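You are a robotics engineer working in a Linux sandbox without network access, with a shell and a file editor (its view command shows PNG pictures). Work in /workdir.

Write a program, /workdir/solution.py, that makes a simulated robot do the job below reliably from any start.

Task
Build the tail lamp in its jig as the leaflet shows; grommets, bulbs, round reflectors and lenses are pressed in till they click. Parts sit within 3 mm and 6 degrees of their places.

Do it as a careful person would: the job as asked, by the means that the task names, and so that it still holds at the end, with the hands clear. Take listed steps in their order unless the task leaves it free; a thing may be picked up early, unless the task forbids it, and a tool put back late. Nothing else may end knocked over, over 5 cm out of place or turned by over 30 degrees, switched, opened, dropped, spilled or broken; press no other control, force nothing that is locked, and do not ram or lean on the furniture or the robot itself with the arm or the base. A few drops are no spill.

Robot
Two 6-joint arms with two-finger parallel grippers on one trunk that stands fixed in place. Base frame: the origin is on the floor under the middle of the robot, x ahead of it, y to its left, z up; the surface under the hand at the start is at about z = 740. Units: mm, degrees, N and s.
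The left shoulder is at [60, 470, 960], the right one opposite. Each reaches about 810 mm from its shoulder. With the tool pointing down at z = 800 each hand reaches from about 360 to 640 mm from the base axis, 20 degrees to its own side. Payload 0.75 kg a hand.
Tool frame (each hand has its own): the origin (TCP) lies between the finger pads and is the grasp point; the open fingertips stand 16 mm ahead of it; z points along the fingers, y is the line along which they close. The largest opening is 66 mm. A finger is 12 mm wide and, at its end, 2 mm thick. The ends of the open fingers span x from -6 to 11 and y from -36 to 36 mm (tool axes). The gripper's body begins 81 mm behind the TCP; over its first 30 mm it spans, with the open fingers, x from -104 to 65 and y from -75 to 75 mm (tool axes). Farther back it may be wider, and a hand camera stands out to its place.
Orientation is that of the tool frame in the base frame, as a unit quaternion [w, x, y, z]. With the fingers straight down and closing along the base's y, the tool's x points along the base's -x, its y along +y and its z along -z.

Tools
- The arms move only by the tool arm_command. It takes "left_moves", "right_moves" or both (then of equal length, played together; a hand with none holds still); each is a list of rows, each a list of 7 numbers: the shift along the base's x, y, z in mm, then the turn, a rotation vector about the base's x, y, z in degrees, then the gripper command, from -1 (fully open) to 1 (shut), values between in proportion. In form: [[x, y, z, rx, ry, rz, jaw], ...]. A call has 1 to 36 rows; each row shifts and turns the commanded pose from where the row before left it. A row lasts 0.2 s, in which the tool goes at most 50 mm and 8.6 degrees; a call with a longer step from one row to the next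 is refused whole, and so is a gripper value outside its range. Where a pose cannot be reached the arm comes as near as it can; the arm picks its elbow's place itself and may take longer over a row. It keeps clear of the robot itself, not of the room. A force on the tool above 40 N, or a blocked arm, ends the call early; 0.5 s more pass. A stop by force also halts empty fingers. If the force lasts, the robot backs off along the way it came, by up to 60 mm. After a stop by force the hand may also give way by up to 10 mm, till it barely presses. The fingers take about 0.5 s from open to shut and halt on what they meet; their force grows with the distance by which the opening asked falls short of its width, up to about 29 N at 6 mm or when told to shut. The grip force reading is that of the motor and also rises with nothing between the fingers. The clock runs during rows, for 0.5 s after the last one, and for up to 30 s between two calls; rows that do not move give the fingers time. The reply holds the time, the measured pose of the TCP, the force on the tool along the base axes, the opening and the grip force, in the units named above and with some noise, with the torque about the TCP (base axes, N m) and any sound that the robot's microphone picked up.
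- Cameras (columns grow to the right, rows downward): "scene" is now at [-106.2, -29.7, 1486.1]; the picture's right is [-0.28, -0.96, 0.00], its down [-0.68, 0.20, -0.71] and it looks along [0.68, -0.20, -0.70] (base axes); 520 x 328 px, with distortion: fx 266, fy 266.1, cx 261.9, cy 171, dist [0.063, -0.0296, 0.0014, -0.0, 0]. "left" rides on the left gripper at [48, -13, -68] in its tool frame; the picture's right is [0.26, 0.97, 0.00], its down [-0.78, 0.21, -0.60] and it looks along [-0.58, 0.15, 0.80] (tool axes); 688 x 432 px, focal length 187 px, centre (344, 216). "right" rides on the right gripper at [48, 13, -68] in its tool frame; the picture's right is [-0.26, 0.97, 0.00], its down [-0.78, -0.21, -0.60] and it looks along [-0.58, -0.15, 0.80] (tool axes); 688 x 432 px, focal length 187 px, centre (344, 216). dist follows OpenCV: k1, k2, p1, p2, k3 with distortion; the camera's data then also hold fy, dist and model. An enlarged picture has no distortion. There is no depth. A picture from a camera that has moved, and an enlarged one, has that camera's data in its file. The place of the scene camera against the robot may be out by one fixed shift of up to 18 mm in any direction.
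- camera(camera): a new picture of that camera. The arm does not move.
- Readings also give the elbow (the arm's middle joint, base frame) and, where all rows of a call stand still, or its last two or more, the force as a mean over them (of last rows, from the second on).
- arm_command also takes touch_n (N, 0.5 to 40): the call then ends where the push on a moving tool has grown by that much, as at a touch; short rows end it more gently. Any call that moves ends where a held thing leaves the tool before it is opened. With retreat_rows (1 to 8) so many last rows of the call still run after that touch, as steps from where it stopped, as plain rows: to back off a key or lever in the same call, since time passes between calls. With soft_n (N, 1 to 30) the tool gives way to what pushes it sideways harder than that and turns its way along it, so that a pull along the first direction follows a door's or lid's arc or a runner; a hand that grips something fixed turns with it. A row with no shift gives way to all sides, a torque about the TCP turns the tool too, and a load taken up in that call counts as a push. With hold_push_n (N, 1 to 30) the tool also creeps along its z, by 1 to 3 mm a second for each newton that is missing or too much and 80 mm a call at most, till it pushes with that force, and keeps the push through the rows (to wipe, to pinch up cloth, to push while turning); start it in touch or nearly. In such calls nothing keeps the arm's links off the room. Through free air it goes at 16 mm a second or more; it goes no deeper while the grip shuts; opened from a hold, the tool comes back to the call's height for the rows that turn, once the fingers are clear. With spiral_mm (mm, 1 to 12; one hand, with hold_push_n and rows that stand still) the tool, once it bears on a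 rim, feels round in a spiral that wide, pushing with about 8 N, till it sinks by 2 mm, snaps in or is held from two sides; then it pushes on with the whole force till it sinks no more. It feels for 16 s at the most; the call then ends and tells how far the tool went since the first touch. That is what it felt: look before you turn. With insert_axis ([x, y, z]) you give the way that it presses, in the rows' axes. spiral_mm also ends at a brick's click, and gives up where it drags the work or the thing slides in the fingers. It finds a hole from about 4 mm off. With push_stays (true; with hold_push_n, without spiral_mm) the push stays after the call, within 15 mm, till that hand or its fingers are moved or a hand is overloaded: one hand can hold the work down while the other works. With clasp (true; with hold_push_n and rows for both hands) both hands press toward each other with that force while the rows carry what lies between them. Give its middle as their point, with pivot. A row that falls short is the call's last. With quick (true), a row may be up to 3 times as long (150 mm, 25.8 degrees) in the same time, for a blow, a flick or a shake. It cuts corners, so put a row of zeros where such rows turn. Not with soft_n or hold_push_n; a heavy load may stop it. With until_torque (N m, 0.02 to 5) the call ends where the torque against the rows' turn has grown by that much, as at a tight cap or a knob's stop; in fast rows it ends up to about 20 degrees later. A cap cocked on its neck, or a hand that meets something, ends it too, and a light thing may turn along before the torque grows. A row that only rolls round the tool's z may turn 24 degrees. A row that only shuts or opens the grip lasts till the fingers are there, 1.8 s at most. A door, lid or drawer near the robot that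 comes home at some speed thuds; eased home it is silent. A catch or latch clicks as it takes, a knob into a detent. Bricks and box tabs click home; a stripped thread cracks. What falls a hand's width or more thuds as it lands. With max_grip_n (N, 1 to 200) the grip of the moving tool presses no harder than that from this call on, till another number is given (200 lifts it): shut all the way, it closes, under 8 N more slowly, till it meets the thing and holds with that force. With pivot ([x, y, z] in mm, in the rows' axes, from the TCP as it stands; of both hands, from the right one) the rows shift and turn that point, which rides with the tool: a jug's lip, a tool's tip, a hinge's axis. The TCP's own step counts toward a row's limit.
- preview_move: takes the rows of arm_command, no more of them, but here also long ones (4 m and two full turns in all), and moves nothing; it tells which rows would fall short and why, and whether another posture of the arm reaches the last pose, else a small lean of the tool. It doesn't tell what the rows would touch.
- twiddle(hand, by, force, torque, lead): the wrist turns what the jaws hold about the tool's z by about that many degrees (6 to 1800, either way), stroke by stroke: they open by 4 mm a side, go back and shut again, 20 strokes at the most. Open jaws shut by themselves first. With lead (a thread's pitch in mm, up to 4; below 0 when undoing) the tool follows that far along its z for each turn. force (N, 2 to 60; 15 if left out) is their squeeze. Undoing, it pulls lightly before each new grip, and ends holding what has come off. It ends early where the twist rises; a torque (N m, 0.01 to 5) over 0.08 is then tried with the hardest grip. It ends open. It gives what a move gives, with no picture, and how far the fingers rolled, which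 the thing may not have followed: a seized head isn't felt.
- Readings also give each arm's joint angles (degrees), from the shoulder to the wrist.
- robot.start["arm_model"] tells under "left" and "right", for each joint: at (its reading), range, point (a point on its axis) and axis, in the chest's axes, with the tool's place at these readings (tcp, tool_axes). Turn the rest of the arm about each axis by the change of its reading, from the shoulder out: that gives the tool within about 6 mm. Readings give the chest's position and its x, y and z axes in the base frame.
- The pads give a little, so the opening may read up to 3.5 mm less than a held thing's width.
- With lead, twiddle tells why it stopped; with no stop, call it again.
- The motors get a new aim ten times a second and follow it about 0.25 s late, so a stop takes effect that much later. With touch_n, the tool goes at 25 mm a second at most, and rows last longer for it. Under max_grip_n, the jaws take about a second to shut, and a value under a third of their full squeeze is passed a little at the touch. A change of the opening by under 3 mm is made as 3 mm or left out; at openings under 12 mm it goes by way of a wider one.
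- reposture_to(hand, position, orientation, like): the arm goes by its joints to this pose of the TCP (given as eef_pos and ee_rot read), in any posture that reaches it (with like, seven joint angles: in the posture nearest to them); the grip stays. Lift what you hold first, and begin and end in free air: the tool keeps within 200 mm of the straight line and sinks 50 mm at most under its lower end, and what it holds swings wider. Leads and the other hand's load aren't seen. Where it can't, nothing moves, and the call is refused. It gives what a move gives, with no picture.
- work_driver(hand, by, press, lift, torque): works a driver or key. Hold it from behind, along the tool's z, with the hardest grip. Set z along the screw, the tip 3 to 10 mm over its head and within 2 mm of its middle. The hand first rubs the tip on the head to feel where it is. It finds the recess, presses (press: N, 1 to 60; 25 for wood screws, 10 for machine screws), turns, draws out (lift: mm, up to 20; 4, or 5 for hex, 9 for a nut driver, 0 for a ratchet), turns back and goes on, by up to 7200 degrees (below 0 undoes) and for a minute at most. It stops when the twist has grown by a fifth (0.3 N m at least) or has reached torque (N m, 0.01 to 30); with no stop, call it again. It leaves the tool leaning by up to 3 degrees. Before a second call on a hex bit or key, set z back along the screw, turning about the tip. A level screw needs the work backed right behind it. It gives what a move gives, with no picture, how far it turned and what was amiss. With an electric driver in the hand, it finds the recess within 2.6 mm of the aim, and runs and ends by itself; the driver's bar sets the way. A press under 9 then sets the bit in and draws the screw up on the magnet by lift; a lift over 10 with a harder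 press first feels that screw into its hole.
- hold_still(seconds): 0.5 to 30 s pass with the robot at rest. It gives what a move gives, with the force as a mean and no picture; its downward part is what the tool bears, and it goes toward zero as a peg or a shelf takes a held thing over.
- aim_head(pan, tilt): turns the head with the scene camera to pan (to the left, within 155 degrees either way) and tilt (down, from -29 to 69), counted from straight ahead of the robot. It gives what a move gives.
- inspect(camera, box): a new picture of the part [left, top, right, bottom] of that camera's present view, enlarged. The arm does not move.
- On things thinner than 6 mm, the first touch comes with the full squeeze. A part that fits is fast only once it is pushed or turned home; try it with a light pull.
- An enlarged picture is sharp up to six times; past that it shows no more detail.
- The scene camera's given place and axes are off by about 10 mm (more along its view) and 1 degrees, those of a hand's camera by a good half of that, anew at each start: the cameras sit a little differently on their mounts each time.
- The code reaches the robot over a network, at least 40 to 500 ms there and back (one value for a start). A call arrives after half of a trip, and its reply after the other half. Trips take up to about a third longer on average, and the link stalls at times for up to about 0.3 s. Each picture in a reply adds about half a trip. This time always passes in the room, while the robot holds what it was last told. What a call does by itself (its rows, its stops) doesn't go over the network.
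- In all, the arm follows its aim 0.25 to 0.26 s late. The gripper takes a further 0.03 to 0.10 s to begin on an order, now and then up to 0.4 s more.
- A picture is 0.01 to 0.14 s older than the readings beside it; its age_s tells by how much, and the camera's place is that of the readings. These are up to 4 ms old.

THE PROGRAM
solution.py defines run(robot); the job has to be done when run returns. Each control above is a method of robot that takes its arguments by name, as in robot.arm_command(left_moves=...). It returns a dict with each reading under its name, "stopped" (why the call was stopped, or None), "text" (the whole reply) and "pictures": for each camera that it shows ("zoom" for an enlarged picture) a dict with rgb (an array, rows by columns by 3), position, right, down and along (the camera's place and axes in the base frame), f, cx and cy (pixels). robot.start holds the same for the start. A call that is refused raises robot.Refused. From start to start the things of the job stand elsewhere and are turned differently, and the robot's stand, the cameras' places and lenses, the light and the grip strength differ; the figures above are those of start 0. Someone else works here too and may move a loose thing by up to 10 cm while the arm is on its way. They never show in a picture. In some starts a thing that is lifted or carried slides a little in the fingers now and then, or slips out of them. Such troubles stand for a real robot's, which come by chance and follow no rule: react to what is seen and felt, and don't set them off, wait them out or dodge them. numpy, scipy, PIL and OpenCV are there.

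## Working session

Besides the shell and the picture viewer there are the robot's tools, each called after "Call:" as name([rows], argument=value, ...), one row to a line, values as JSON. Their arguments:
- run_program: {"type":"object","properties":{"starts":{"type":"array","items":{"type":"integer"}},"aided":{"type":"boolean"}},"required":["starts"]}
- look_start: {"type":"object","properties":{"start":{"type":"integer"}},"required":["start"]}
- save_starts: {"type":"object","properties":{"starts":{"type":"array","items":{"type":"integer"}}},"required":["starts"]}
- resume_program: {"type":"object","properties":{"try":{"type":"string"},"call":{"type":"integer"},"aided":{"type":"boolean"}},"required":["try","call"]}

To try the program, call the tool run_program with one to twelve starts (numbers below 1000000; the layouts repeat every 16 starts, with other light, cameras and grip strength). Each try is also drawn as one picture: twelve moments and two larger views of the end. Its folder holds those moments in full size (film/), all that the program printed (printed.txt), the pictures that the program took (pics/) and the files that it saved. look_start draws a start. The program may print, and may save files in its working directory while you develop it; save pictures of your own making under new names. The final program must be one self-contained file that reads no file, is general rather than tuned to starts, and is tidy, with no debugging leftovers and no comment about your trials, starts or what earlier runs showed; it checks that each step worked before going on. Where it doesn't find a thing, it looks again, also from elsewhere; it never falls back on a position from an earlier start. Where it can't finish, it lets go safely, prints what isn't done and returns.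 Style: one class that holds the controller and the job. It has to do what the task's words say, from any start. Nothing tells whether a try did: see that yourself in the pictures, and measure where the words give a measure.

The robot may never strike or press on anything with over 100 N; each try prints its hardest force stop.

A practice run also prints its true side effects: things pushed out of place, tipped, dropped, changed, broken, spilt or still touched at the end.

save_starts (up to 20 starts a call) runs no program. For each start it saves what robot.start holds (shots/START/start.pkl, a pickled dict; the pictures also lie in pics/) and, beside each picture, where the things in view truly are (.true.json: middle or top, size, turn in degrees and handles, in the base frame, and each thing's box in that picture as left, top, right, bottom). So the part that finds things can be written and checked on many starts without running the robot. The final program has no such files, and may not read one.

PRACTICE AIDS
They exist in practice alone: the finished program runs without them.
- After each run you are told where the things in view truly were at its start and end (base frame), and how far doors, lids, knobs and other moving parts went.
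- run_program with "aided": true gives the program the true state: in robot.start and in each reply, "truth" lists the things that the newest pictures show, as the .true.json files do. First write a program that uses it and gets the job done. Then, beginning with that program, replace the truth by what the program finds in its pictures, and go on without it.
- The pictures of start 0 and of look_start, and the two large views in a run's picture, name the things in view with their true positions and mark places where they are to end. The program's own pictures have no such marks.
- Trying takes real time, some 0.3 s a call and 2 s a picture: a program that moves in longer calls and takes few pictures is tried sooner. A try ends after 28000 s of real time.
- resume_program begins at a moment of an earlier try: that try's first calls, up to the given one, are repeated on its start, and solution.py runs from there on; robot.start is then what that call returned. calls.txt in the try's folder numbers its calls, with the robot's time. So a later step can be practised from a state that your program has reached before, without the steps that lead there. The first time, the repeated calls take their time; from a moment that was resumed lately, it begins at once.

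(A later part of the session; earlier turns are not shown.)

View /tmp/m.jpg

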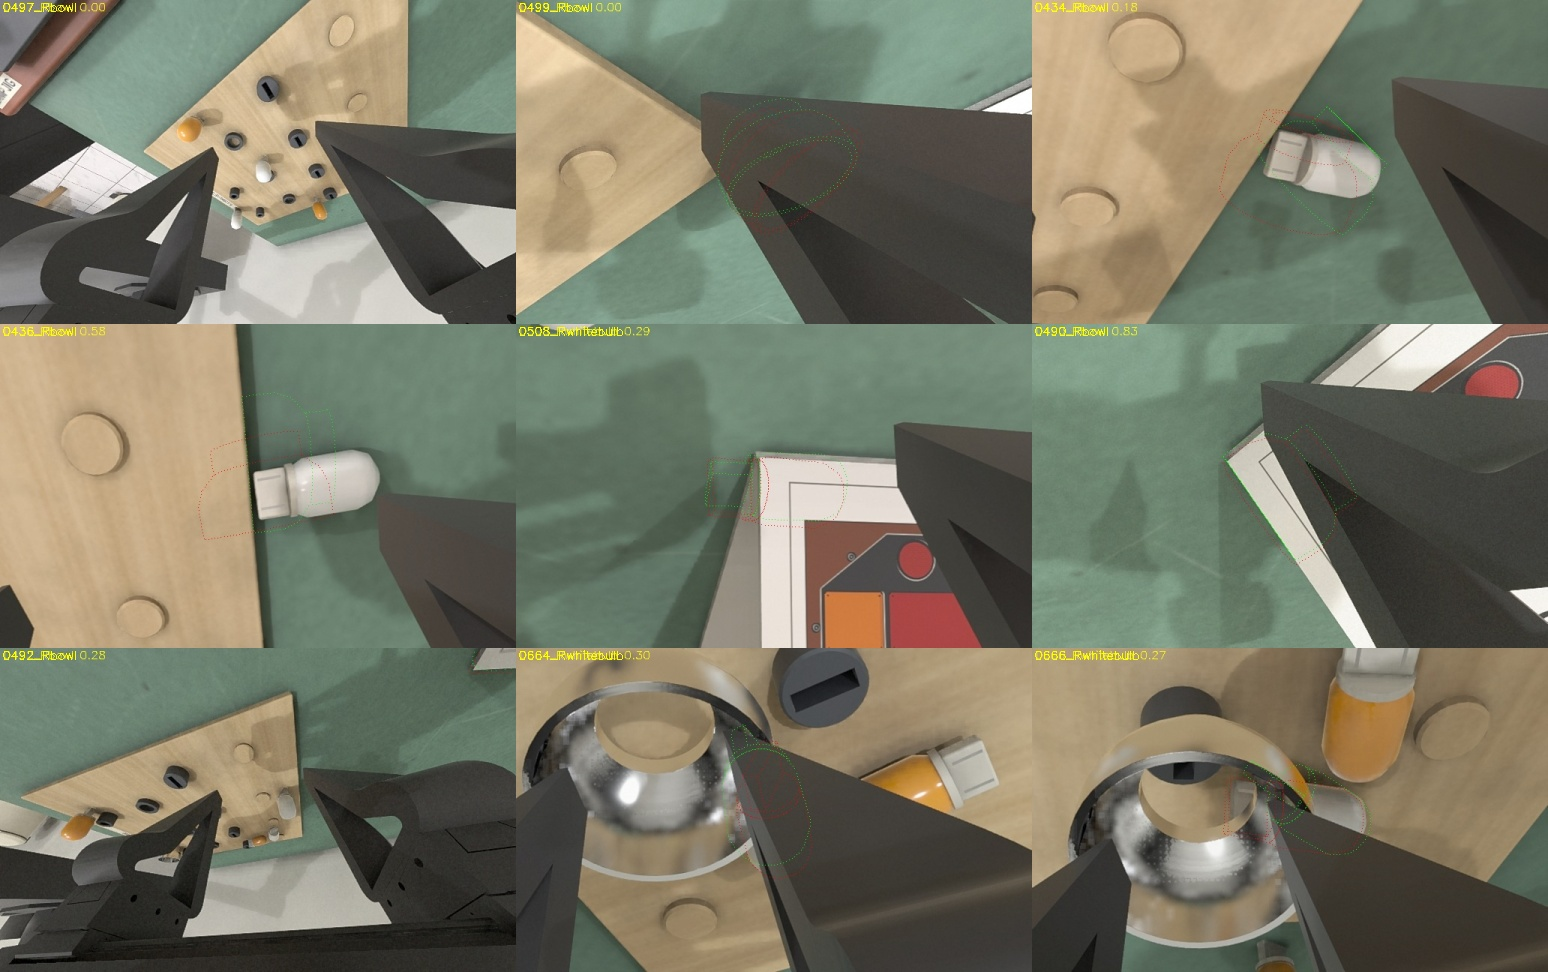

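```bash
cd /workdir && ls src dev && wc -l src/* && cat src/a_geo.py src/b_shapes.py
```

```text
dev:
base.py
c1.py
c10.py
c11.py
c2.py
c3.py
c4.py
c5.py
c6.py
c7.py
c8.py
c9.py
calls.py
collect.py
e1.py
e2.py
e3.py
e4.py
e5.py
ed.py
fitlib.py
full.py
harness.py
jigviews.pkl
kin.py
lg.py
lib.py
maps.py
mounts.pkl
pairs.py
replay.py
self.pkl
t1.py
t10.py
t11.py
t12.py
t13.py
t14.py
t15.py
t16.py
t17.py
t18.py
t19.py
t2.py
t20.py
t21.py
t22.py
t23.py
t3.py
t4.py
t5.py
t6.py
t7.py
t8.py
t9.py
vis.py
x1.py
x2.py
x3.py
x4.py
x5.py
x6.py
x7.py

src:
a_geo.py
b_shapes.py
c_vis.py
d_class.py
e_move.py
f_plan.py
g_job.py
   143 src/a_geo.py
   244 src/b_shapes.py
   281 src/c_vis.py
   474 src/d_class.py
   122 src/e_move.py
   174 src/f_plan.py
   491 src/g_job.py
  1929 total
"""Builds the tail lamp in its jig.

Things are found by colour in the head camera's view and located by fitting their outlines. One Kalman filter
holds their poses together with the errors of the arms and cameras. A planner picks the hand, the grasp and any
regrasp; every grasp and every fit is checked by feel and by sight. Units are mm, degrees, N and s.
"""
from contextlib import suppress
from types import SimpleNamespace as Record

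import cv2
import numpy as np
from numpy.linalg import inv, norm
from scipy.spatial.transform import Rotation

# ---------------------------------------------------------------- geometry


def rot(vector):
    return cv2.Rodrigues(np.radians(np.asarray(vector, float)))[0]


def rotvec(R):
    return Rotation.from_matrix(R[..., :3, :3]).as_rotvec(degrees=True)


def pose(position=(0, 0, 0), R=np.eye(3)):
    T = np.eye(4)
    T[:3, :3], T[:3, 3] = R, position
    return T


def shift(x=0, y=0, z=0):
    return pose((x, y, z))


def turn(x=0, y=0, z=0):
    return pose(R=rot((x, y, z)))


def unit(v):
    return v / np.maximum(norm(v, axis=-1, keepdims=True), 1e-9)


def apply(T, points):
    return np.asarray(points, float) @ T[:3, :3].T + T[:3, 3]


def nudge(T, step):
    return T @ pose(step[:3], rot(step[3:]))


def gap(A, B):
    """The step that nudges pose A onto pose B."""
    D = inv(A) @ B
    return np.r_[D[:3, 3], rotvec(D)]


def adjoint(T):
    """Turns a small step in the axes of T into the same step in the outer axes."""
    A = np.zeros((6, 6))
    A[:3, :3] = A[3:, 3:] = T[:3, :3]
    A[:3, 3:] = np.radians(np.cross(T[:3, 3], T[:3, :3].T).T)
    return A


def lean(T):
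    return np.degrees(np.arccos(np.clip(T[..., 2, 2], -1, 1)))


def bearing(v):
    return np.degrees(np.arctan2(v[..., 1], v[..., 0]))


# ---------------------------------------------------------------- the robot

HANDS = 'left', 'right'
SHOULDER = {'left': np.array([60, 470, 960.]), 'right': np.array([60, -470, 960.])}
MOUNT = {'left': pose([48, -13, -68], rot([-31.16, -23.92, 72.4])),
         'right': pose([48, 13, -68], rot([-25.7, -33.45, 100.85]))}
JOINT_AXES = 2, 1, 1, 2, 1, 2
LINKS = (0, 0, 0), (60, 0, 300), (0, 0, 300), (0, 0, 0), (0, 0, 0), (0, 0, 199.8)
STIFFNESS = np.array([0.75, 4.63, 3.96, 0.18, 0.65, 0.18])  # N m per degree
PINCH = np.array([4, 0, 12.])  # where the finger pads bear, in the tool frame
HULL = np.array([(x, side * y, z) for x, y, z in ((-26, 75, -81), (28, 75, -81), (67, 25, -78), (-105, 22, -96))
                 for side in (-1, 1)] + [(0, 0, -200)])  # the corners of the hand, and the wrist
HULL_ROOM = np.array([15] * 8 + [65])
BENCH = 740
UP = np.array([0, 0, 1.])


def chain(hand, joints):
    """The tool pose, and the step of the tool (in its own axes) for one degree of each joint."""
    T, screws = pose(SHOULDER[hand]), []
    for axis, angle, link in zip(JOINT_AXES, joints, LINKS):
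        screws.append(adjoint(T)[:, 3 + axis])
        T = T @ turn(*np.eye(3)[axis] * angle) @ pose(link)
    return T, adjoint(inv(T)) @ np.transpose(screws)


def forward(hand, joints):
    T = pose(SHOULDER[hand])
    for axis, angle, link in zip(JOINT_AXES, joints, LINKS):
        T = T @ turn(*np.eye(3)[axis] * angle) @ pose(link)
    return T


def inverse(hand, T):
    """Joint angles for one or many tool poses; out of reach the elbow comes out straight."""
    wrist = T[..., :3, 3] - LINKS[5][2] * T[..., :3, 2] - SHOULDER[hand]
    upper, fore, span = norm(LINKS[1]), LINKS[2][2], norm(wrist, axis=-1)
    crook = np.arctan2(LINKS[1][0], LINKS[1][2])
    waist = np.arctan2(wrist[..., 1], wrist[..., 0])
    elbow = np.arccos(np.clip((span ** 2 - upper ** 2 - fore ** 2) / (2 * upper * fore), -1, 1)) + crook
    shoulder = (np.arccos(wrist[..., 2] / span) - crook
                - np.arccos(np.clip((span ** 2 + upper ** 2 - fore ** 2) / (2 * upper * span), -1, 1)))
    M = Rotation.from_euler('ZY', np.stack([waist, shoulder + elbow], -1)).inv().as_matrix() @ T[..., :3, :3]
    return np.degrees(np.stack([waist, shoulder, elbow, np.arctan2(M[..., 1, 2], M[..., 0, 2]),
                                np.arccos(M[..., 2, 2].clip(-1, 1)), np.arctan2(M[..., 2, 1], -M[..., 2, 0])], -1))


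def strain(hand, T, wall):
    """How awkward tool poses are for an arm: about 0 when easy, infinite beyond its range, the trunk or the wall."""
    q = inverse(hand, T)
    room = np.concatenate([np.minimum(q - [-120, -60, 30, -125, 14, -165], [120, 68, 165, 125, 118, 165] - q),
                           leeway(T, wall)], -1)
    cost = np.maximum(1 - room / [1, 7, 25, 80, 20, 30, 15, 25], 0) ** 2 @ [1, 4, 2, 1, 1, 1, 1, 1]
    return np.where((room > 0).all(-1), cost, np.inf)


def leeway(T, wall):
    """How much nearer the hand and wrist may come to the robot's trunk and to the wall on its right."""
    P = HULL @ np.swapaxes(T[..., :3, :3], -1, -2) + T[..., None, :3, 3]
    trunk = (P[..., 0] + (P[..., 2] - 900).clip(0)).min(-1) - 183
    return np.stack([trunk, (P[..., 1] - HULL_ROOM).min(-1) - wall], -1)


def torques(hand, joints, force, point=PINCH):
    """Joint torques (N m) that put a force (base axes) on a point of the tool."""
    T, J = chain(hand, joints)
    f = np.asarray(force, float) @ T[:3, :3]
    return (np.degrees(f @ J[:3]) + np.cross(point, f) @ J[3:]) / 1000


# ---------------------------------------------------------------- shapes


def loft(colour, rings):
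    """A solid skinned over rings of points."""
    V = np.asarray(rings, float)
    W = np.roll(V, -1, 1)
    quads = np.stack([V[:-1], W[:-1], W[1:], V[1:]], 2).reshape(-1, 4, 3)
    areas = np.cross(quads[:, 2] - quads[:, 0], quads[:, 3] - quads[:, 1]) / 2
    normals = unit(areas)
    face = np.arange(len(quads)).reshape(len(V) - 1, -1)
    first = 0 if np.allclose(V[0], V[-1]) else 1
    ends = np.concatenate([np.stack([V, W], 2)[first:-1].reshape(-1, 2, 3),
                           np.stack([V[:-1], V[1:]], 2).reshape(-1, 2, 3)])
    sides = np.concatenate([np.stack([face, np.roll(face, 1, 0)], 2)[first:].reshape(-1, 2),
                            np.stack([face, np.roll(face, 1, 1)], 2).reshape(-1, 2)])
    centre = (V.min((0, 1)) + V.max((0, 1))) / 2
    return Record(colour=colour, points=V.reshape(-1, 3), quads=quads, areas=areas, normals=normals, ends=ends,
                  sides=sides, sharp=(normals[sides[:, 0]] * normals[sides[:, 1]]).sum(1) < 0.8,
                  centre=centre, radius=norm(V - centre, axis=2).max())


def lathe(colour, profile, x=0, y=0, facets=32):
    a = np.arange(facets) * 2 * np.pi / facets
    circle = np.c_[np.cos(a), np.sin(a), 0 * a] * (1 + 3.3 / facets ** 2)
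    return loft(colour, [circle * r + (x, y, z) for r, z in profile])


def tube(colour, inner, outer, low, high, x=0, y=0):
    return lathe(colour, [(inner, low), (outer, low), (outer, high), (inner, high), (inner, low)], x, y, 24)


def plate(colour, outline, low, high):
    edge = np.asarray(outline, float)
    hub = edge * 0 + edge.mean(0)
    return loft(colour, [np.c_[ring, np.full(len(edge), z)]
                         for ring, z in ((hub, low), (edge, low), (edge, high), (hub, high))])


def block(colour, a, b, low, high, x=0, y=0):
    return plate(colour, [(x + a, y + b), (x - a, y + b), (x - a, y - b), (x + a, y - b)], low, high)


def rounded(colour, profile, x=0):
    """A solid of rounded rectangles, each given as half length, half width, corner radius and height."""
    a = np.radians([k * 90 + t for k in range(4) for t in (0, 30, 60, 90)])
    sx, sy = np.repeat([1, -1, -1, 1], 4), np.repeat([1, 1, -1, -1], 4)
    return loft(colour, [np.c_[x + sx * (long - r) + r * np.cos(a), sy * (wide - r) + r * np.sin(a), np.full(16, z)]
                         for long, wide, r, z in profile])


def finger_shape(opening):
    rings = np.array([[(27, 24, -62), (-29, 24, -62), (-29, 7.7, -62), (27, 7.7, -62)],
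                      [(18.04, 21.94, -30), (-17.4, 21.94, -30), (-17.4, 4.51, -30), (18.04, 4.51, -30)],
                      [(8.93, 1.66, 16), (-1.03, 1.66, 15.6), (-1.03, -0.07, 15.6), (8.93, -0.07, 16)],
                      [(4, 0.8, 15.8)] * 4]) + (0, opening / 2, 0)
    return [loft('dark', (rings[rows] * (1, side, 1))[:, ::side])
            for rows in (slice(1, 4), slice(0, 2)) for side in (1, -1)]


def jig_shape():
    pin = [(0, 10), (3.9, 10), (3.9, 26), (1.6, 32), (0, 32)]
    return ([block('brown', 137.5, 80.6, 2, 10, 0, -11), block('white', 118, 26.2, 10, 22, 0, 4),
             block('white', 50, 16.1, 10, 22, 0, -60)]
            + [tube('white', 8.5, 14, 10, 21.7, x, 48) for x in (-92, 0, 92)]
            + [lathe(None, pin, side * x, y, 12)
               for side in (-1, 1) for x, y in ((46, 38.4), (128.4, 5), (93.9, -59.6))])


def housing_shape():
    solids = [plate('dark', [(124, 34), (-124, 34), (-124, -30), (-58, -82), (58, -82), (124, -30)], 0, 4)]
    ear = (7.7, 0.4), (14, 0.4), (14, 5.4), (13.5, 6), (8.7, 6), (7.7, 5), (7.7, 0.4)
    solids += [lathe('dark', ear, x, 48, 24) for x in (-92, 0, 92)]
    solids += [tube('dark', 3, 12, 4, 12.2, x, -58) for x in (-30, 30)]
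    for x in (-92, -27, 27, 92):
        solids += [tube('dark', 0, 14, 4, 14, x), lathe(None, [(0, 14), (11, 14), (11, 21.2), (10.2, 22), (0, 22)], x),
                   block(None, 8.2, 2.7, 22, 22.01, x)]
    wall = (5.9, 5.7, 4), (0, 3, 4), (0, 3, 23), (3.3, 1, 23), (3.3, 1, 28), (4.3, 1, 30), (5.9, 5.7, 30), (5.9, 5.7, 4)
    return solids + [rounded('dark', [(half - inset, 28.05 - inset, r, z) for inset, r, z in wall], x)
                     for x, half in ((-92, 29.05), (0, 58.05), (92, 29.05))]


def lens_shape(colour, half):
    top = [(half - 2 + 2 * np.cos(a), 26 + 2 * np.cos(a), 2, 33.6 + 2.4 * np.sin(a)) for a in np.radians([0, 30, 60, 90])]
    return [rounded(colour, [(0, 0, 0, 0), (half, 28, 2, 0), *top, (0, 0, 0, 36)])]


def bulb_shape(colour):
    glass = (0, 14), (8.9, 14), (10, 17.7), (10, 34.9), (8, 39.7), (6, 41), (3, 42), (0, 42)
    return [lathe(colour, glass), tube(None, 0, 8.9, 11.7, 14), block(None, 8, 2.1, 0, 11.7)]


def tray_shape():
    return [block('wood', 154.2, 139.6, 0, 9), block('white', 5.3, 60, 9, 9.1, -145.5)]


def bulb_tray_shape():
    solids = tray_shape()
    for y in (-108, -36, 36, 108):
        solids += [tube('wood', 0, 9.6, 9, 12.5, 104, y), tube('dark', 0, 10.8, 9, 21.2, 30, y),
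                   block(None, 2.3, 8, 21.2, 21.21, 30, y)]
    for y in (-80, 0, 80):
        solids += [tube('dark', 8, 12, 9, 16, -39, y), tube('dark', 4.5, 8.7, 9, 23, -106.5, y)]
    return solids


def kind(shape, symmetry=1, rests=(0,)):
    """symmetry: the number of like turns about z, 0 for a round thing; rests: the tilts at which it lies still."""
    points = np.concatenate([solid.points for solid in shape])
    centre = (points.min(0) + points.max(0)) / 2
    return Record(shape=shape, colour=shape[0].colour, symmetry=symmetry, points=points, centre=centre,
                  height=points[:, 2].max(), radius=norm(points - centre, axis=1).max(), rests=np.array(rests))


KINDS = {
    'jig': kind(jig_shape()),
    'bulb tray': kind(bulb_tray_shape()),
    'lens tray': kind(tray_shape() + [tube('dark', 3.5, 8, 9, 20, -112, y) for y in (15, 90.5)]),
    'housing': kind(housing_shape()),
    'grommet': kind([lathe('dark', [(4.45, 0), (6, 0), (7.6, 1.2), (7.6, 8), (11, 8), (11, 14.7), (9.8, 16),
                                    (5.25, 16), (4.45, 15.2), (4.45, 0)])], 0, (0, 65, 90, 180)),
    'collar': kind([lathe('brass', [(3, 0), (3.2, 0), (4.25, 1.1), (4.25, 14), (9, 14), (9, 16), (6.5, 16),
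                                    (6.5, 23.2), (6, 24), (3, 24), (3, 0)])], 0, (0, 71, 107, 180)),
    'bowl': kind([lathe('chrome', [(11.4, 0), (14, 0), (14, 7), (18.85, 11), (20.9, 16), (21, 20), (21, 26), (19.4, 26),
                                   (19.4, 16.5), (17.5, 12), (11.4, 5.4), (11.4, 0)], facets=40)], 0, (0, 21, 66, 180)),
    'white bulb': kind(bulb_shape('white'), 2, (0, 90)),
    'amber bulb': kind(bulb_shape('amber'), 2, (0, 90)),
    'reflector': kind([lathe('red', [(0, 8), (19, 8), (19, 17), (18, 18), (0, 18)], facets=40),
                       lathe('dark', [(0, 0), (1.7, 0), (2.9, 2.5), (2.9, 8), (0, 8)], facets=16)], 0, (0, 25, 90, 180)),
    'red lens': kind(lens_shape('red', 58), 2),
    'amber lens': kind(lens_shape('amber', 29), 2),
}


# The steps of the leaflet after the housing: each part with its place in the housing's frame.
SEATS = ([('grommet', shift(x, 48, -1)) for x in (-92, 0, 92)]
         + [('collar', shift(x, 48, 1)) for x in (-92, 0, 92)]
         + [('bowl', shift(x, 0, 14)) for x in (-92, -27, 27, 92)]
         + [('white bulb', shift(x, 0, 11)) for x in (-27, 27)]
         + [('amber bulb', shift(x, 0, 11)) for x in (-92, 92)]
         + [('reflector', shift(x, -58, 4.2)) for x in (-30, 30)]
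         + [('red lens', shift(0, 0, 22))]
         + [('amber lens', shift(x, 0, 22)) for x in (-92, 92)])
NEST = shift(0, 0, 22)  # the housing in the jig's frame
SLOTS = [shift(30, y, 10.7) @ turn(z=90) for y in (-108, -36, 36, 108)]  # a bulb in each holder of its tray
RINGS = [(-39, y, 12.5) for y in (-80, 0, 80)]  # the middle of each holder for a grommet
FIXTURES = 'jig', 'bulb tray', 'lens tray'


def attitudes(model):
    """The ways in which a thing may lie, in two lists: the usual and the rest."""
    if model.radius > 40:
        return [[turn(z=a) for a in range(0, 360 // model.symmetry, 10)]]
    spins = (0, 60, 120) if model.symmetry else [0]
    tilts = (30, 60, 90) if model.symmetry else (25, 47, 68, 90, 108, 145)
    return [[turn(z=a) for a in spins] + [turn(x=180)] * (180 in model.rests),
            [turn(z=a) @ turn(x=tilt) @ turn(z=spin) for tilt in tilts for a in range(0, 360, 20) for spin in spins]]


def likelihood(model, W):
    """A bonus for standing upright, and a penalty for a tilt at which the thing could not lie by itself."""
    return 0.05 * (lean(W) < 8) - 0.012 * np.clip(abs(lean(W) - model.rests).min() - 5, 0, 15)


def handling(holds, low, entry=0, push=0, tips=0, clicks=False, stops=(0,)):
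    """How a part is handled.

    holds: its width between the fingers, or for each place where it can be gripped x, y, azimuth and width;
    low: the height down to which the fingers reach; entry: how far above its place it meets the lead-in; push: the
    hardest push on it while it is gripped; tips: the opening at which the fingertips can press on its top;
    clicks: whether it snaps in; stops: the tilts at which it may be put down.
    """
    holds = [(0, 0, 0, holds)] if np.isscalar(holds) else holds
    return Record(holds=holds, low=low, entry=entry, push=push, tips=tips, clicks=clicks, stops=stops)


JIG_HOLDS = ([(x, 4, a, 52) for x in (-66, -60, -22, 22, 60, 66) for a in (0, 180)]
             + [(x, -60, a, 32) for x in (-36, 0, 36) for a in (0, 180)])
HOUSING_HOLDS = ([(x, 0, a, 56) for x in (0, -28, 28) for a in (0, 180)]
                 + [(x, -4, a, 16.7) for x in (-60.5, 60.5) for a in (90, 270)])
BULB_HOLDS = [(0, 0, a, 20) for a in range(0, 180, 10)]
HANDLING = {
    'jig': handling(JIG_HOLDS, 12.5),
    'housing': handling(HOUSING_HOLDS, 14, entry=10, push=10),
    'grommet': handling(22, 10, entry=6.5, push=8, tips=13, clicks=True, stops=(0, 65, 90)),
    'collar': handling(13, 18.5, entry=14, push=14, tips=7, stops=(0, 71, 107)),
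    'bowl': handling(42, 18.5, entry=8, push=10, stops=(0, 66)),
    'white bulb': handling(BULB_HOLDS, 26, entry=11, push=22, tips=4, clicks=True, stops=(0, 90)),
    'amber bulb': handling(BULB_HOLDS, 26, entry=11, push=22, tips=4, clicks=True, stops=(0, 90)),
    'reflector': handling(38, 10, entry=8, push=22, tips=13, clicks=True, stops=(25, 90)),
    'red lens': handling([(x, 0, 0, 56) for x in (0, -25, 25)], 20, entry=7, push=10, tips=24, clicks=True),
    'amber lens': handling([(x, 0, 0, 56) for x in (0, -14, 14)] + [(0, 0, 90, 58)], 20, entry=7, push=10, tips=24,
                           clicks=True),
}


def likenesses(model):
    """The turns that leave a thing looking the same."""
    return np.array([turn(z=a) for a in range(0, 360, 360 // (model.symmetry or 36))])


def grasps(name):
    """Tool poses in a part's frame: at each of its holds, and tilted about the line on which the fingers close."""
    model, how, options = KINDS[name], HANDLING[name], []
    for x, y, azimuth, width in how.holds:
        for tilt in np.arange(-60, 61, 7.5) if model.radius > 40 else np.arange(-180, 180, 7.5):
            ahead = abs(rot([0, tilt, 0])[2]) @ (5, 0, 4)  # how far the fingertips reach beyond the pads' middle
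            height = (min(how.low + ahead, model.height - 1) if abs(tilt) < 70 else
                      min(how.low + 3, model.height - 2 - ahead) if abs(tilt) > 120 else how.low + 3)
            T = shift(x, y, height) @ turn(z=azimuth) @ turn(y=180 - tilt) @ pose(-PINCH)
            options.append((T, width, tilt, 2 * abs(x) / model.radius))
    poses, widths, tilts, levers = map(np.array, zip(*options))
    return Record(poses=likenesses(model)[:, None] @ poses, widths=widths, tilts=tilts, levers=levers)


def squashed(model, across, width):
    """A rubber ring that is squeezed to that width along a direction in its frame."""
    ring, across = model.shape[0], unit(across * (1, 1, 0))
    give, along = 1 - min(width / np.ptp(ring.points[:, 0]), 1), np.cross(across, UP)
    stretch = np.eye(3) - give * np.outer(across, across) + 0.15 * give * np.outer(along, along)
    return kind([loft(ring.colour, ring.points.reshape(-1, 32, 3) @ stretch)], 0, model.rests)


def footprint(points):
    """A grid over the bottom of the box round some points."""
    (x0, y0, z), (x1, y1, _) = points.min(0), points.max(0)
    return np.array([(x, y, z) for x in np.linspace(x0, x1, 2 + int(x1 - x0) // 12)
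                     for y in np.linspace(y0, y1, 2 + int(y1 - y0) // 12)])


def hand_points(opening):
    """Points on the fingers, and on the gripper's body and cameras, in the tool frame."""
    fingers = []
    for z in (*range(16, -15, -3), -19, -24, -30, -40, -50, -62):
        left, right, inner, outer = (np.interp(z, [-62, -30, 16], edge) for edge in
                                     ((-29, -17.4, -1), (27, 18, 9), (7.7, 4.5, 0), (24, 22, 1.7)))
        ring = [(x, y) for x in np.linspace(left, right, 3 if z > 0 else 5) for y in (inner, outer)]
        ring += [(x, (inner + outer) / 2) for x in (left, right) if z < 8]
        fingers += [(x, side * (opening / 2 + y), z) for x, y in ring for side in (-1, 1)]
    body = [np.mgrid[-26:28:5j, -75:75:13j, -81:-80], np.mgrid[-105:-40:6j, -22:22:5j, -96:-95],
            np.mgrid[42:58:2j, -25:25:5j, -65:-64], np.mgrid[67:68, -25:25:5j, -78:-77]]
    return np.array(fingers), np.hstack([part.reshape(3, -1) for part in body]).T
```

```bash
cd /workdir && cat src/c_vis.py
```

```text
# ---------------------------------------------------------------- outlines in pictures
# Poses here are in the camera's frame. `blockers` are (shape, pose) pairs that may hide a thing, and
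# `around` gives them for any pose of that thing.


def project(view, points):
    return view.f * points[..., :2] / np.maximum(points[..., 2:], 1) + view.centre


def hidden(points, blockers):
    """Which of the points lie behind a solid."""
    out, distance = np.zeros(len(points), bool), norm(points, axis=1)
    for shape, T in blockers:
        eye, rays = inv(T)[:3, 3], unit(points) @ T[:3, :3]
        centres = np.array([solid.centre for solid in shape]) - eye
        grazed = (centres ** 2).sum(1) - (rays @ centres.T) ** 2 < [solid.radius ** 2 for solid in shape]
        for k in np.flatnonzero(grazed.any(0)):
            solid, near = shape[k], np.flatnonzero(grazed[:, k] & ~out)
            height = ((solid.quads[:, 0] - eye) * solid.normals).sum(1)
            front = height < 0
            if len(near) and front.any():
                Q = solid.quads[front] - eye
                fans = np.cross(Q, np.roll(Q, -1, 1)).transpose(1, 2, 0)
                i, j = np.nonzero((rays[near] @ fans <= 1e-6).all(0))
                depth = height[front][j] / np.minimum((rays[near[i]] * solid.normals[front][j]).sum(1), -1e-9)
                out[near[i[depth < distance[near[i]] - 0.8]]] = True
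    return out


def visible(view, points, blockers):
    """Indices of the points that show in the picture."""
    uv = project(view, points)
    inside = np.flatnonzero((points[:, 2] > 15) & (uv > 3).all(1) & (uv < view.size - 4).all(1))
    return inside[~hidden(points[inside], blockers)]


def outline(view, shape, T, blockers=(), step=6):
    """Points and directions (in the thing's frame) along its visible edges, and their spacing in pixels."""
    eye, ends = inv(T)[:3, 3], []
    for solid in shape:
        facing = (((eye - solid.quads[:, 0]) * solid.normals).sum(1) > 0)[solid.sides]
        ends.append(solid.ends[(facing[:, 0] != facing[:, 1]) | (facing[:, 0] & solid.sharp)])
    ends = np.concatenate(ends)
    E = apply(T, ends)
    length = norm(unit(E[:, 0]) - unit(E[:, 1]), axis=1) * view.f + 1e-6
    total = np.cumsum(length)
    step = min(step, total[-1] / 200)
    at = np.arange(step / 2, total[-1], step)
    i = np.searchsorted(total, at)
    t, d = 1 - (total[i] - at) / length[i], norm(E[i], axis=2)
    t = t * d[:, 0] / (t * d[:, 0] + (1 - t) * d[:, 1])
    along = ends[i, 1] - ends[i, 0]
    points = ends[i, 0] + t[:, None] * along
    seen = visible(view, apply(T, points), [*blockers, (shape, T)])
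    return points[seen], unit(along[seen]), step


def edge_normals(view, T, points, along):
    uv = project(view, apply(T, points))
    tangent = unit(project(view, apply(T, points + 0.1 * along)) - uv)
    return uv, np.c_[-tangent[:, 1], tangent[:, 0]]


def edge_motion(view, T, points, normals):
    """Pixels that each point moves along its normal for a small step of the thing."""
    C = apply(T, points)
    g = view.f / C[:, 2:] * np.c_[normals, -(normals * C[:, :2]).sum(1) / C[:, 2]] @ T[:3, :3]
    return np.c_[g, np.radians(np.cross(points, g))]


def make_view(camera, rgb, f, cx, cy):
    """A picture with its gradients and, for twelve edge directions, the distance to the nearest such edge."""
    image = cv2.GaussianBlur(np.log(rgb.astype('f4') + 25), (0, 0), 0.9)
    gx, gy = cv2.Sobel(image, -1, 1, 0) / 8, cv2.Sobel(image, -1, 0, 1) / 8
    xx, yy, xy = (gx * gx).sum(2), (gy * gy).sum(2), (gx * gy).sum(2)
    angle, size = 0.5 * np.arctan2(2 * xy, xx - yy), np.sqrt(xx + yy) * 1e4
    edges = cv2.Canny((size * np.cos(angle)).astype('i2'), (size * np.sin(angle)).astype('i2'), 300, 600,
                      L2gradient=True) > 0
    layers = [~(edges & (np.abs(np.cos(angle - k * np.pi / 12)) > 0.96)) for k in range(12)]
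    distances = [cv2.distanceTransform(layer.astype('u1'), cv2.DIST_L2, 3).clip(0, 255).round().astype('u1')
                 for layer in layers]
    return Record(camera=camera, rgb=rgb, f=f, centre=np.array([cx, cy]) - 0.5, size=np.array(rgb.shape[1::-1]),
                  gradients=(gx, gy), distances=np.array(distances))


def nearest_edges(view, uv, normals, reach, faint=0.022):
    """For each outline point the offset to the best picture edge along its normal, and how clean that edge is."""
    s = np.arange(-reach - 1, reach + 1.1, 0.5)
    at = (uv[:, None] + s[:, None] * normals[:, None]).astype('f4')
    aside = np.c_[normals[:, 1], -normals[:, 0]].astype('f4')[:, None]
    gx, gy = (sum(cv2.remap(g, at + k * aside, None, cv2.INTER_CUBIC) for k in (-1.5, 0, 1.5)) / 3
              for g in view.gradients)
    a, b = normals[:, 0, None, None], normals[:, 1, None, None]
    across, along = norm(gx * a + gy * b, axis=2), norm(gx * b - gy * a, axis=2)
    middle = across[:, 1:-1]
    clean = np.maximum(middle - 1.5 * along[:, 1:-1], 0)
    good = clean ** 2 / (clean ** 2 + faint ** 2) * (middle >= across[:, :-2]) * (middle > across[:, 2:])
    k = (good * clean ** 0.3 * np.exp(-1.5 * (s[1:-1] / reach) ** 2)).argmax(1)
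    i = np.arange(len(k))
    before, peak, after = across[i, k], across[i, k + 1], across[i, k + 2]
    fine = 0.25 * (after - before) / np.maximum(2 * peak - before - after, 1e-6)
    return s[k + 1] + fine.clip(-0.25, 0.25), good[i, k]


def search(view, shape, T, around, spread, count=5000):
    """The three poses within about `spread` (a covariance's root) of T whose outline lies best on picture edges."""
    points, along, _ = outline(view, shape, T, around(T))
    if len(points) < 8:
        return [T]
    pick = np.linspace(0, len(points) - 1, min(len(points), 110)).astype(int)
    points = points[pick]
    uv, normals = edge_normals(view, T, points, along[pick])
    width, height = view.size
    layer = np.round(bearing(normals) / 15).astype(int) % 12 * height * width
    Ju, Jv = (edge_motion(view, T, points, normals * 0 + axis) @ spread for axis in np.eye(2))
    metric = (Ju.T @ Ju + Jv.T @ Jv) / len(points)
    random = np.random.default_rng(0)
    Z = random.standard_normal((count, 6)) * np.linspace(0, 1.5, count)[:, None] ** 0.3
    for blur, keep in zip(np.geomspace(max(np.sqrt(np.trace(metric)) / 5, 2.5), 1.5, 5), (40, 20, 12, 8, 3)):
        u, v = uv[:, 0] + 0.5 + Z @ Ju.T, uv[:, 1] + 0.5 + Z @ Jv.T
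        d = view.distances.ravel()[layer + v.clip(0, height - 1).astype(int) * width + u.clip(0, width - 1).astype(int)]
        Z = Z[np.argsort(0.004 * (Z ** 2).sum(1) - (1 / (1 + (d / blur) ** 2)).mean(1))[:1000]]
        best = []
        while len(Z) and len(best) < keep:
            best.append(Z[0])
            Z = Z[((Z - Z[0]) @ metric * (Z - Z[0])).sum(1) > (1.5 * blur) ** 2]
        jitter = np.linalg.cholesky(inv(metric / (0.6 * blur) ** 2 + 4 * np.eye(6)))
        Z = np.repeat(best, count // 2 // len(best), 0)
        Z = np.vstack([best, Z + random.standard_normal(Z.shape) @ jitter.T])
    return [nudge(T, spread @ z) for z in best]


def refine(view, model, T, around, spread):
    """Draws an outline onto the picture's edges; gives the pose, the share that matches and the information won."""
    start, prior = T, inv(spread @ spread.T)
    free = np.array([1, 1, 1, 1, 1, model.radius > 40])
    for reach in (5, 3.5, 2.5, 2):
        points, along, spacing = outline(view, model.shape, T, around(T))
        if len(points) < 12:
            return Record(T=start, score=0, length=0, information=np.zeros((6, 6)))
        uv, normals = edge_normals(view, T, points, along)
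        offset, good = nearest_edges(view, uv, normals, reach)
        J, back, step = edge_motion(view, T, points, normals) * free, gap(T, start), np.zeros(6)
        for scale in reach * np.array([1, 0.6, 0.4, 0.35]):
            weight = good / (1 + ((offset - J @ step) / scale) ** 2) ** 2 / scale ** 2 / (1 + good.sum() / 15)
            step = np.linalg.solve(J.T * weight @ J + prior, J.T @ (weight * offset) + prior @ back)
        T = nudge(T, step)
    noise = np.hypot(0.45, 0.09 * view.f / apply(T, points)[:, 2])
    weight = good / (1 + ((offset - J @ step) / (1.5 * noise)) ** 4)
    information = J.T * (weight / noise ** 2) @ J / (1 + weight.sum() / 10)
    doubt = np.r_[points.mean(0) - inv(T)[:3, 3], 0, 0, 0] * 0.15 / norm(points.std(0))  # size tells distance poorly
    information -= np.outer(information @ doubt, information @ doubt) / (1 + doubt @ information @ doubt)
    return Record(T=T, score=weight.sum() / (len(weight) + 5), length=len(weight) * spacing, information=information)


def locate(view, model, T, around, spread):
    fits = [refine(view, model, guess, around, spread) for guess in search(view, model.shape, T, around, spread)]
    return max(fits, key=lambda fit: fit.score - 0.003 * (np.linalg.solve(spread, gap(T, fit.T)) ** 2).sum())


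def spin_votes(view, model, T, blockers):
    """How well a bulb's flat base matches the picture at each spin, in steps of three degrees."""
    votes, tolerance = np.zeros(60), max(1, 0.22 * view.f / T[2, 3])
    for k in range(60):
        U = T @ turn(z=3 * k)
        points, along, _ = outline(view, model.shape[-1:], U, [*blockers, (model.shape, U)], 2)
        if len(points):
            offset, good = nearest_edges(view, *edge_normals(view, U, points, along), 4, 0.012)
            votes[k] = (good / (1 + (offset / tolerance) ** 2)).sum() / (len(points) + 15)
    return 2 * votes + np.roll(votes, 1) + np.roll(votes, -1)


def stitch(tiles):
    """Joins enlarged pictures of one camera, evening out their exposure; gives rgb, f, cx and cy."""
    f, (height, width) = tiles[0]['f'], tiles[0]['rgb'].shape[:2]
    cx, cy = (max(tile[key] for tile in tiles) for key in ('cx', 'cy'))
    size = int(cx - min(tile['cx'] for tile in tiles) + width), int(cy - min(tile['cy'] for tile in tiles) + height)
    total, weight = np.zeros((*size[::-1], 3), 'f4'), np.zeros((*size[::-1], 1), 'f4')
    feather = np.outer(*[np.minimum(np.arange(n), np.arange(n)[::-1]).clip(0.01, 8) for n in (height, width)])
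    for tile in tiles:
        k = f / tile['f']
        M = np.array([[k, 0, cx - 0.5 - k * (tile['cx'] - 0.5)], [0, k, cy - 0.5 - k * (tile['cy'] - 0.5)]])
        image = cv2.warpAffine(tile['rgb'].astype('f4'), M, size, flags=cv2.INTER_CUBIC, borderMode=cv2.BORDER_REPLICATE)
        share = cv2.warpAffine(feather.astype('f4'), M, size)[..., None]
        both = ((share > 1) & (weight > 1))[..., 0]
        if both.any():
            image *= np.median(total[both] / weight[both] / np.maximum(image[both], 1), axis=0)
        total += share * image
        weight += share
    return (total / np.maximum(weight, 1e-6)).clip(0, 255).astype('u1'), f, cx, cy


# ---------------------------------------------------------------- colours

BENCH_GREEN = 116, 149, 127
# Lowest and highest log(red / green), log(blue / green) and log(green), each less that of the green bench.
COLOURS = {
    'bench': ((-0.15, -0.08, -1.2), (0.1, 0.08, 0.4)),
    'wood': ((0.36, -0.21, -0.6), (0.47, -0.07, 0.5)),
    'brown': ((0.62, -0.2, -0.9), (0.84, -0.04, -0.2)),
    'dark': ((0.16, -0.02, -3), (0.4, 0.26, -0.5)),
    'white': ((0.2, 0.02, 0.2), (0.35, 0.2, 2)),
    'chrome': ((0.14, -0.03, -0.5), (0.35, 0.2, 2)),
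    'brass': ((0.28, -1, -0.7), (0.52, -0.27, 0.5)),
    'amber': ((0.53, -3, -0.6), (1, -0.26, 0.6)),
    'red': ((0.88, -0.2, -1.5), (3, 0.3, 0.3)),
}


def colour_maps(rgb):
    """For each colour, how well every pixel matches it (0 to 1)."""
    log = np.log(cv2.GaussianBlur(rgb.astype('f4'), (0, 0), 1) + 8)
    green = log[..., 1] - np.maximum(log[..., 0], log[..., 2] - 0.05) > 0.08
    bench = np.median(log[green], 0) if green.mean() > 0.03 else np.log(np.float32(BENCH_GREEN))
    r, g, b = np.moveaxis(log - bench, 2, 0)
    hue = np.dstack([r - g, b - g, g])
    margin = np.float32([0.05, 0.05, 0.12])
    return {name: (1 - np.maximum(low - hue, hue - high) / margin).min(2).clip(0, 1).astype('f2')
            for name, (low, high) in zip(COLOURS, np.float32(list(COLOURS.values())))}


def sample(image, uv):
    u, v = np.moveaxis(np.round(uv).astype(int), -1, 0)
    return image[v.clip(0, image.shape[0] - 1), u.clip(0, image.shape[1] - 1)]


def skin(view, model, T, blockers):
    """Pixels spread over those visible faces of a thing that have its main colour."""
    solids = [solid for solid in model.shape if solid.colour == model.colour]
    quads = np.concatenate([solid.quads for solid in solids])
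    weight = (np.concatenate([solid.areas for solid in solids]) @ inv(T)[:3, 3]).clip(0)
    random = np.random.default_rng(0)
    mix = random.dirichlet([0.5] * 4, 80)[..., None]
    points = apply(T, (quads[random.choice(len(quads), 80, p=weight / weight.sum())] * mix).sum(1))
    return project(view, points[visible(view, points, [*blockers, (model.shape, T)])])


def silhouette(view, things, grow):
    mask = np.zeros(view.size[::-1], 'u1')
    for shape, T in things:
        for solid in shape:
            hull = cv2.convexHull(project(view, apply(T, solid.points)).round().astype('i4'))
            cv2.fillConvexPoly(mask, hull, 1)
            cv2.polylines(mask, [hull], True, 1, 2 * round(grow) + 1)
    return mask


def disc(radius):
    span = np.arange(-int(radius), int(radius) + 1)
    return (np.hypot(span, span[:, None]) <= radius + 0.3).astype('u1')


def blobs(image, radius, count):
    """Centres of the strongest patches of about that radius."""
    k = max(1, int(radius / 6))
    small = cv2.resize(image.astype('f4'), None, fx=1 / k, fy=1 / k, interpolation=cv2.INTER_AREA)
    inner, outer = (cv2.GaussianBlur(small, (0, 0), s * radius / k) for s in (0.45, 0.9))
    response, centres = inner - 0.9 * outer, []
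    for _ in range(count):
        _, peak, _, at = cv2.minMaxLoc(response)
        if peak < 0.08:
            break
        centres.append((np.array(at) + 0.5) * k - 0.5)
        cv2.circle(response, at, int(1.1 * radius / k), 0, -1)
    return centres


def slide(view, model, T, blockers, colour, reach):
    """Shifts a guess across the picture by up to `reach` pixels to where edges and colour match best."""
    points, along, _ = outline(view, model.shape, T, blockers, 30)
    patch = skin(view, model, T, blockers)
    if len(points) < 12 or len(patch) < 8:
        return 0, T
    uv, normals = edge_normals(view, T, points, along)
    grid = np.mgrid[-1:1:15j, -1:1:15j].reshape(2, -1).T[:, None] * reach
    u, v = np.moveaxis((uv + grid + 0.5).clip(0, view.size - 1).astype(int), -1, 0)
    d = view.distances[np.round(bearing(normals) / 15).astype(int) % 12, v, u]
    score = (1 / (1 + (d / max(2, reach / 7)) ** 2)).mean(1) + 0.5 * sample(colour, patch + grid).mean(1)
    return score.max(), shift(*grid[score.argmax(), 0] * T[2, 3] / view.f) @ T
```

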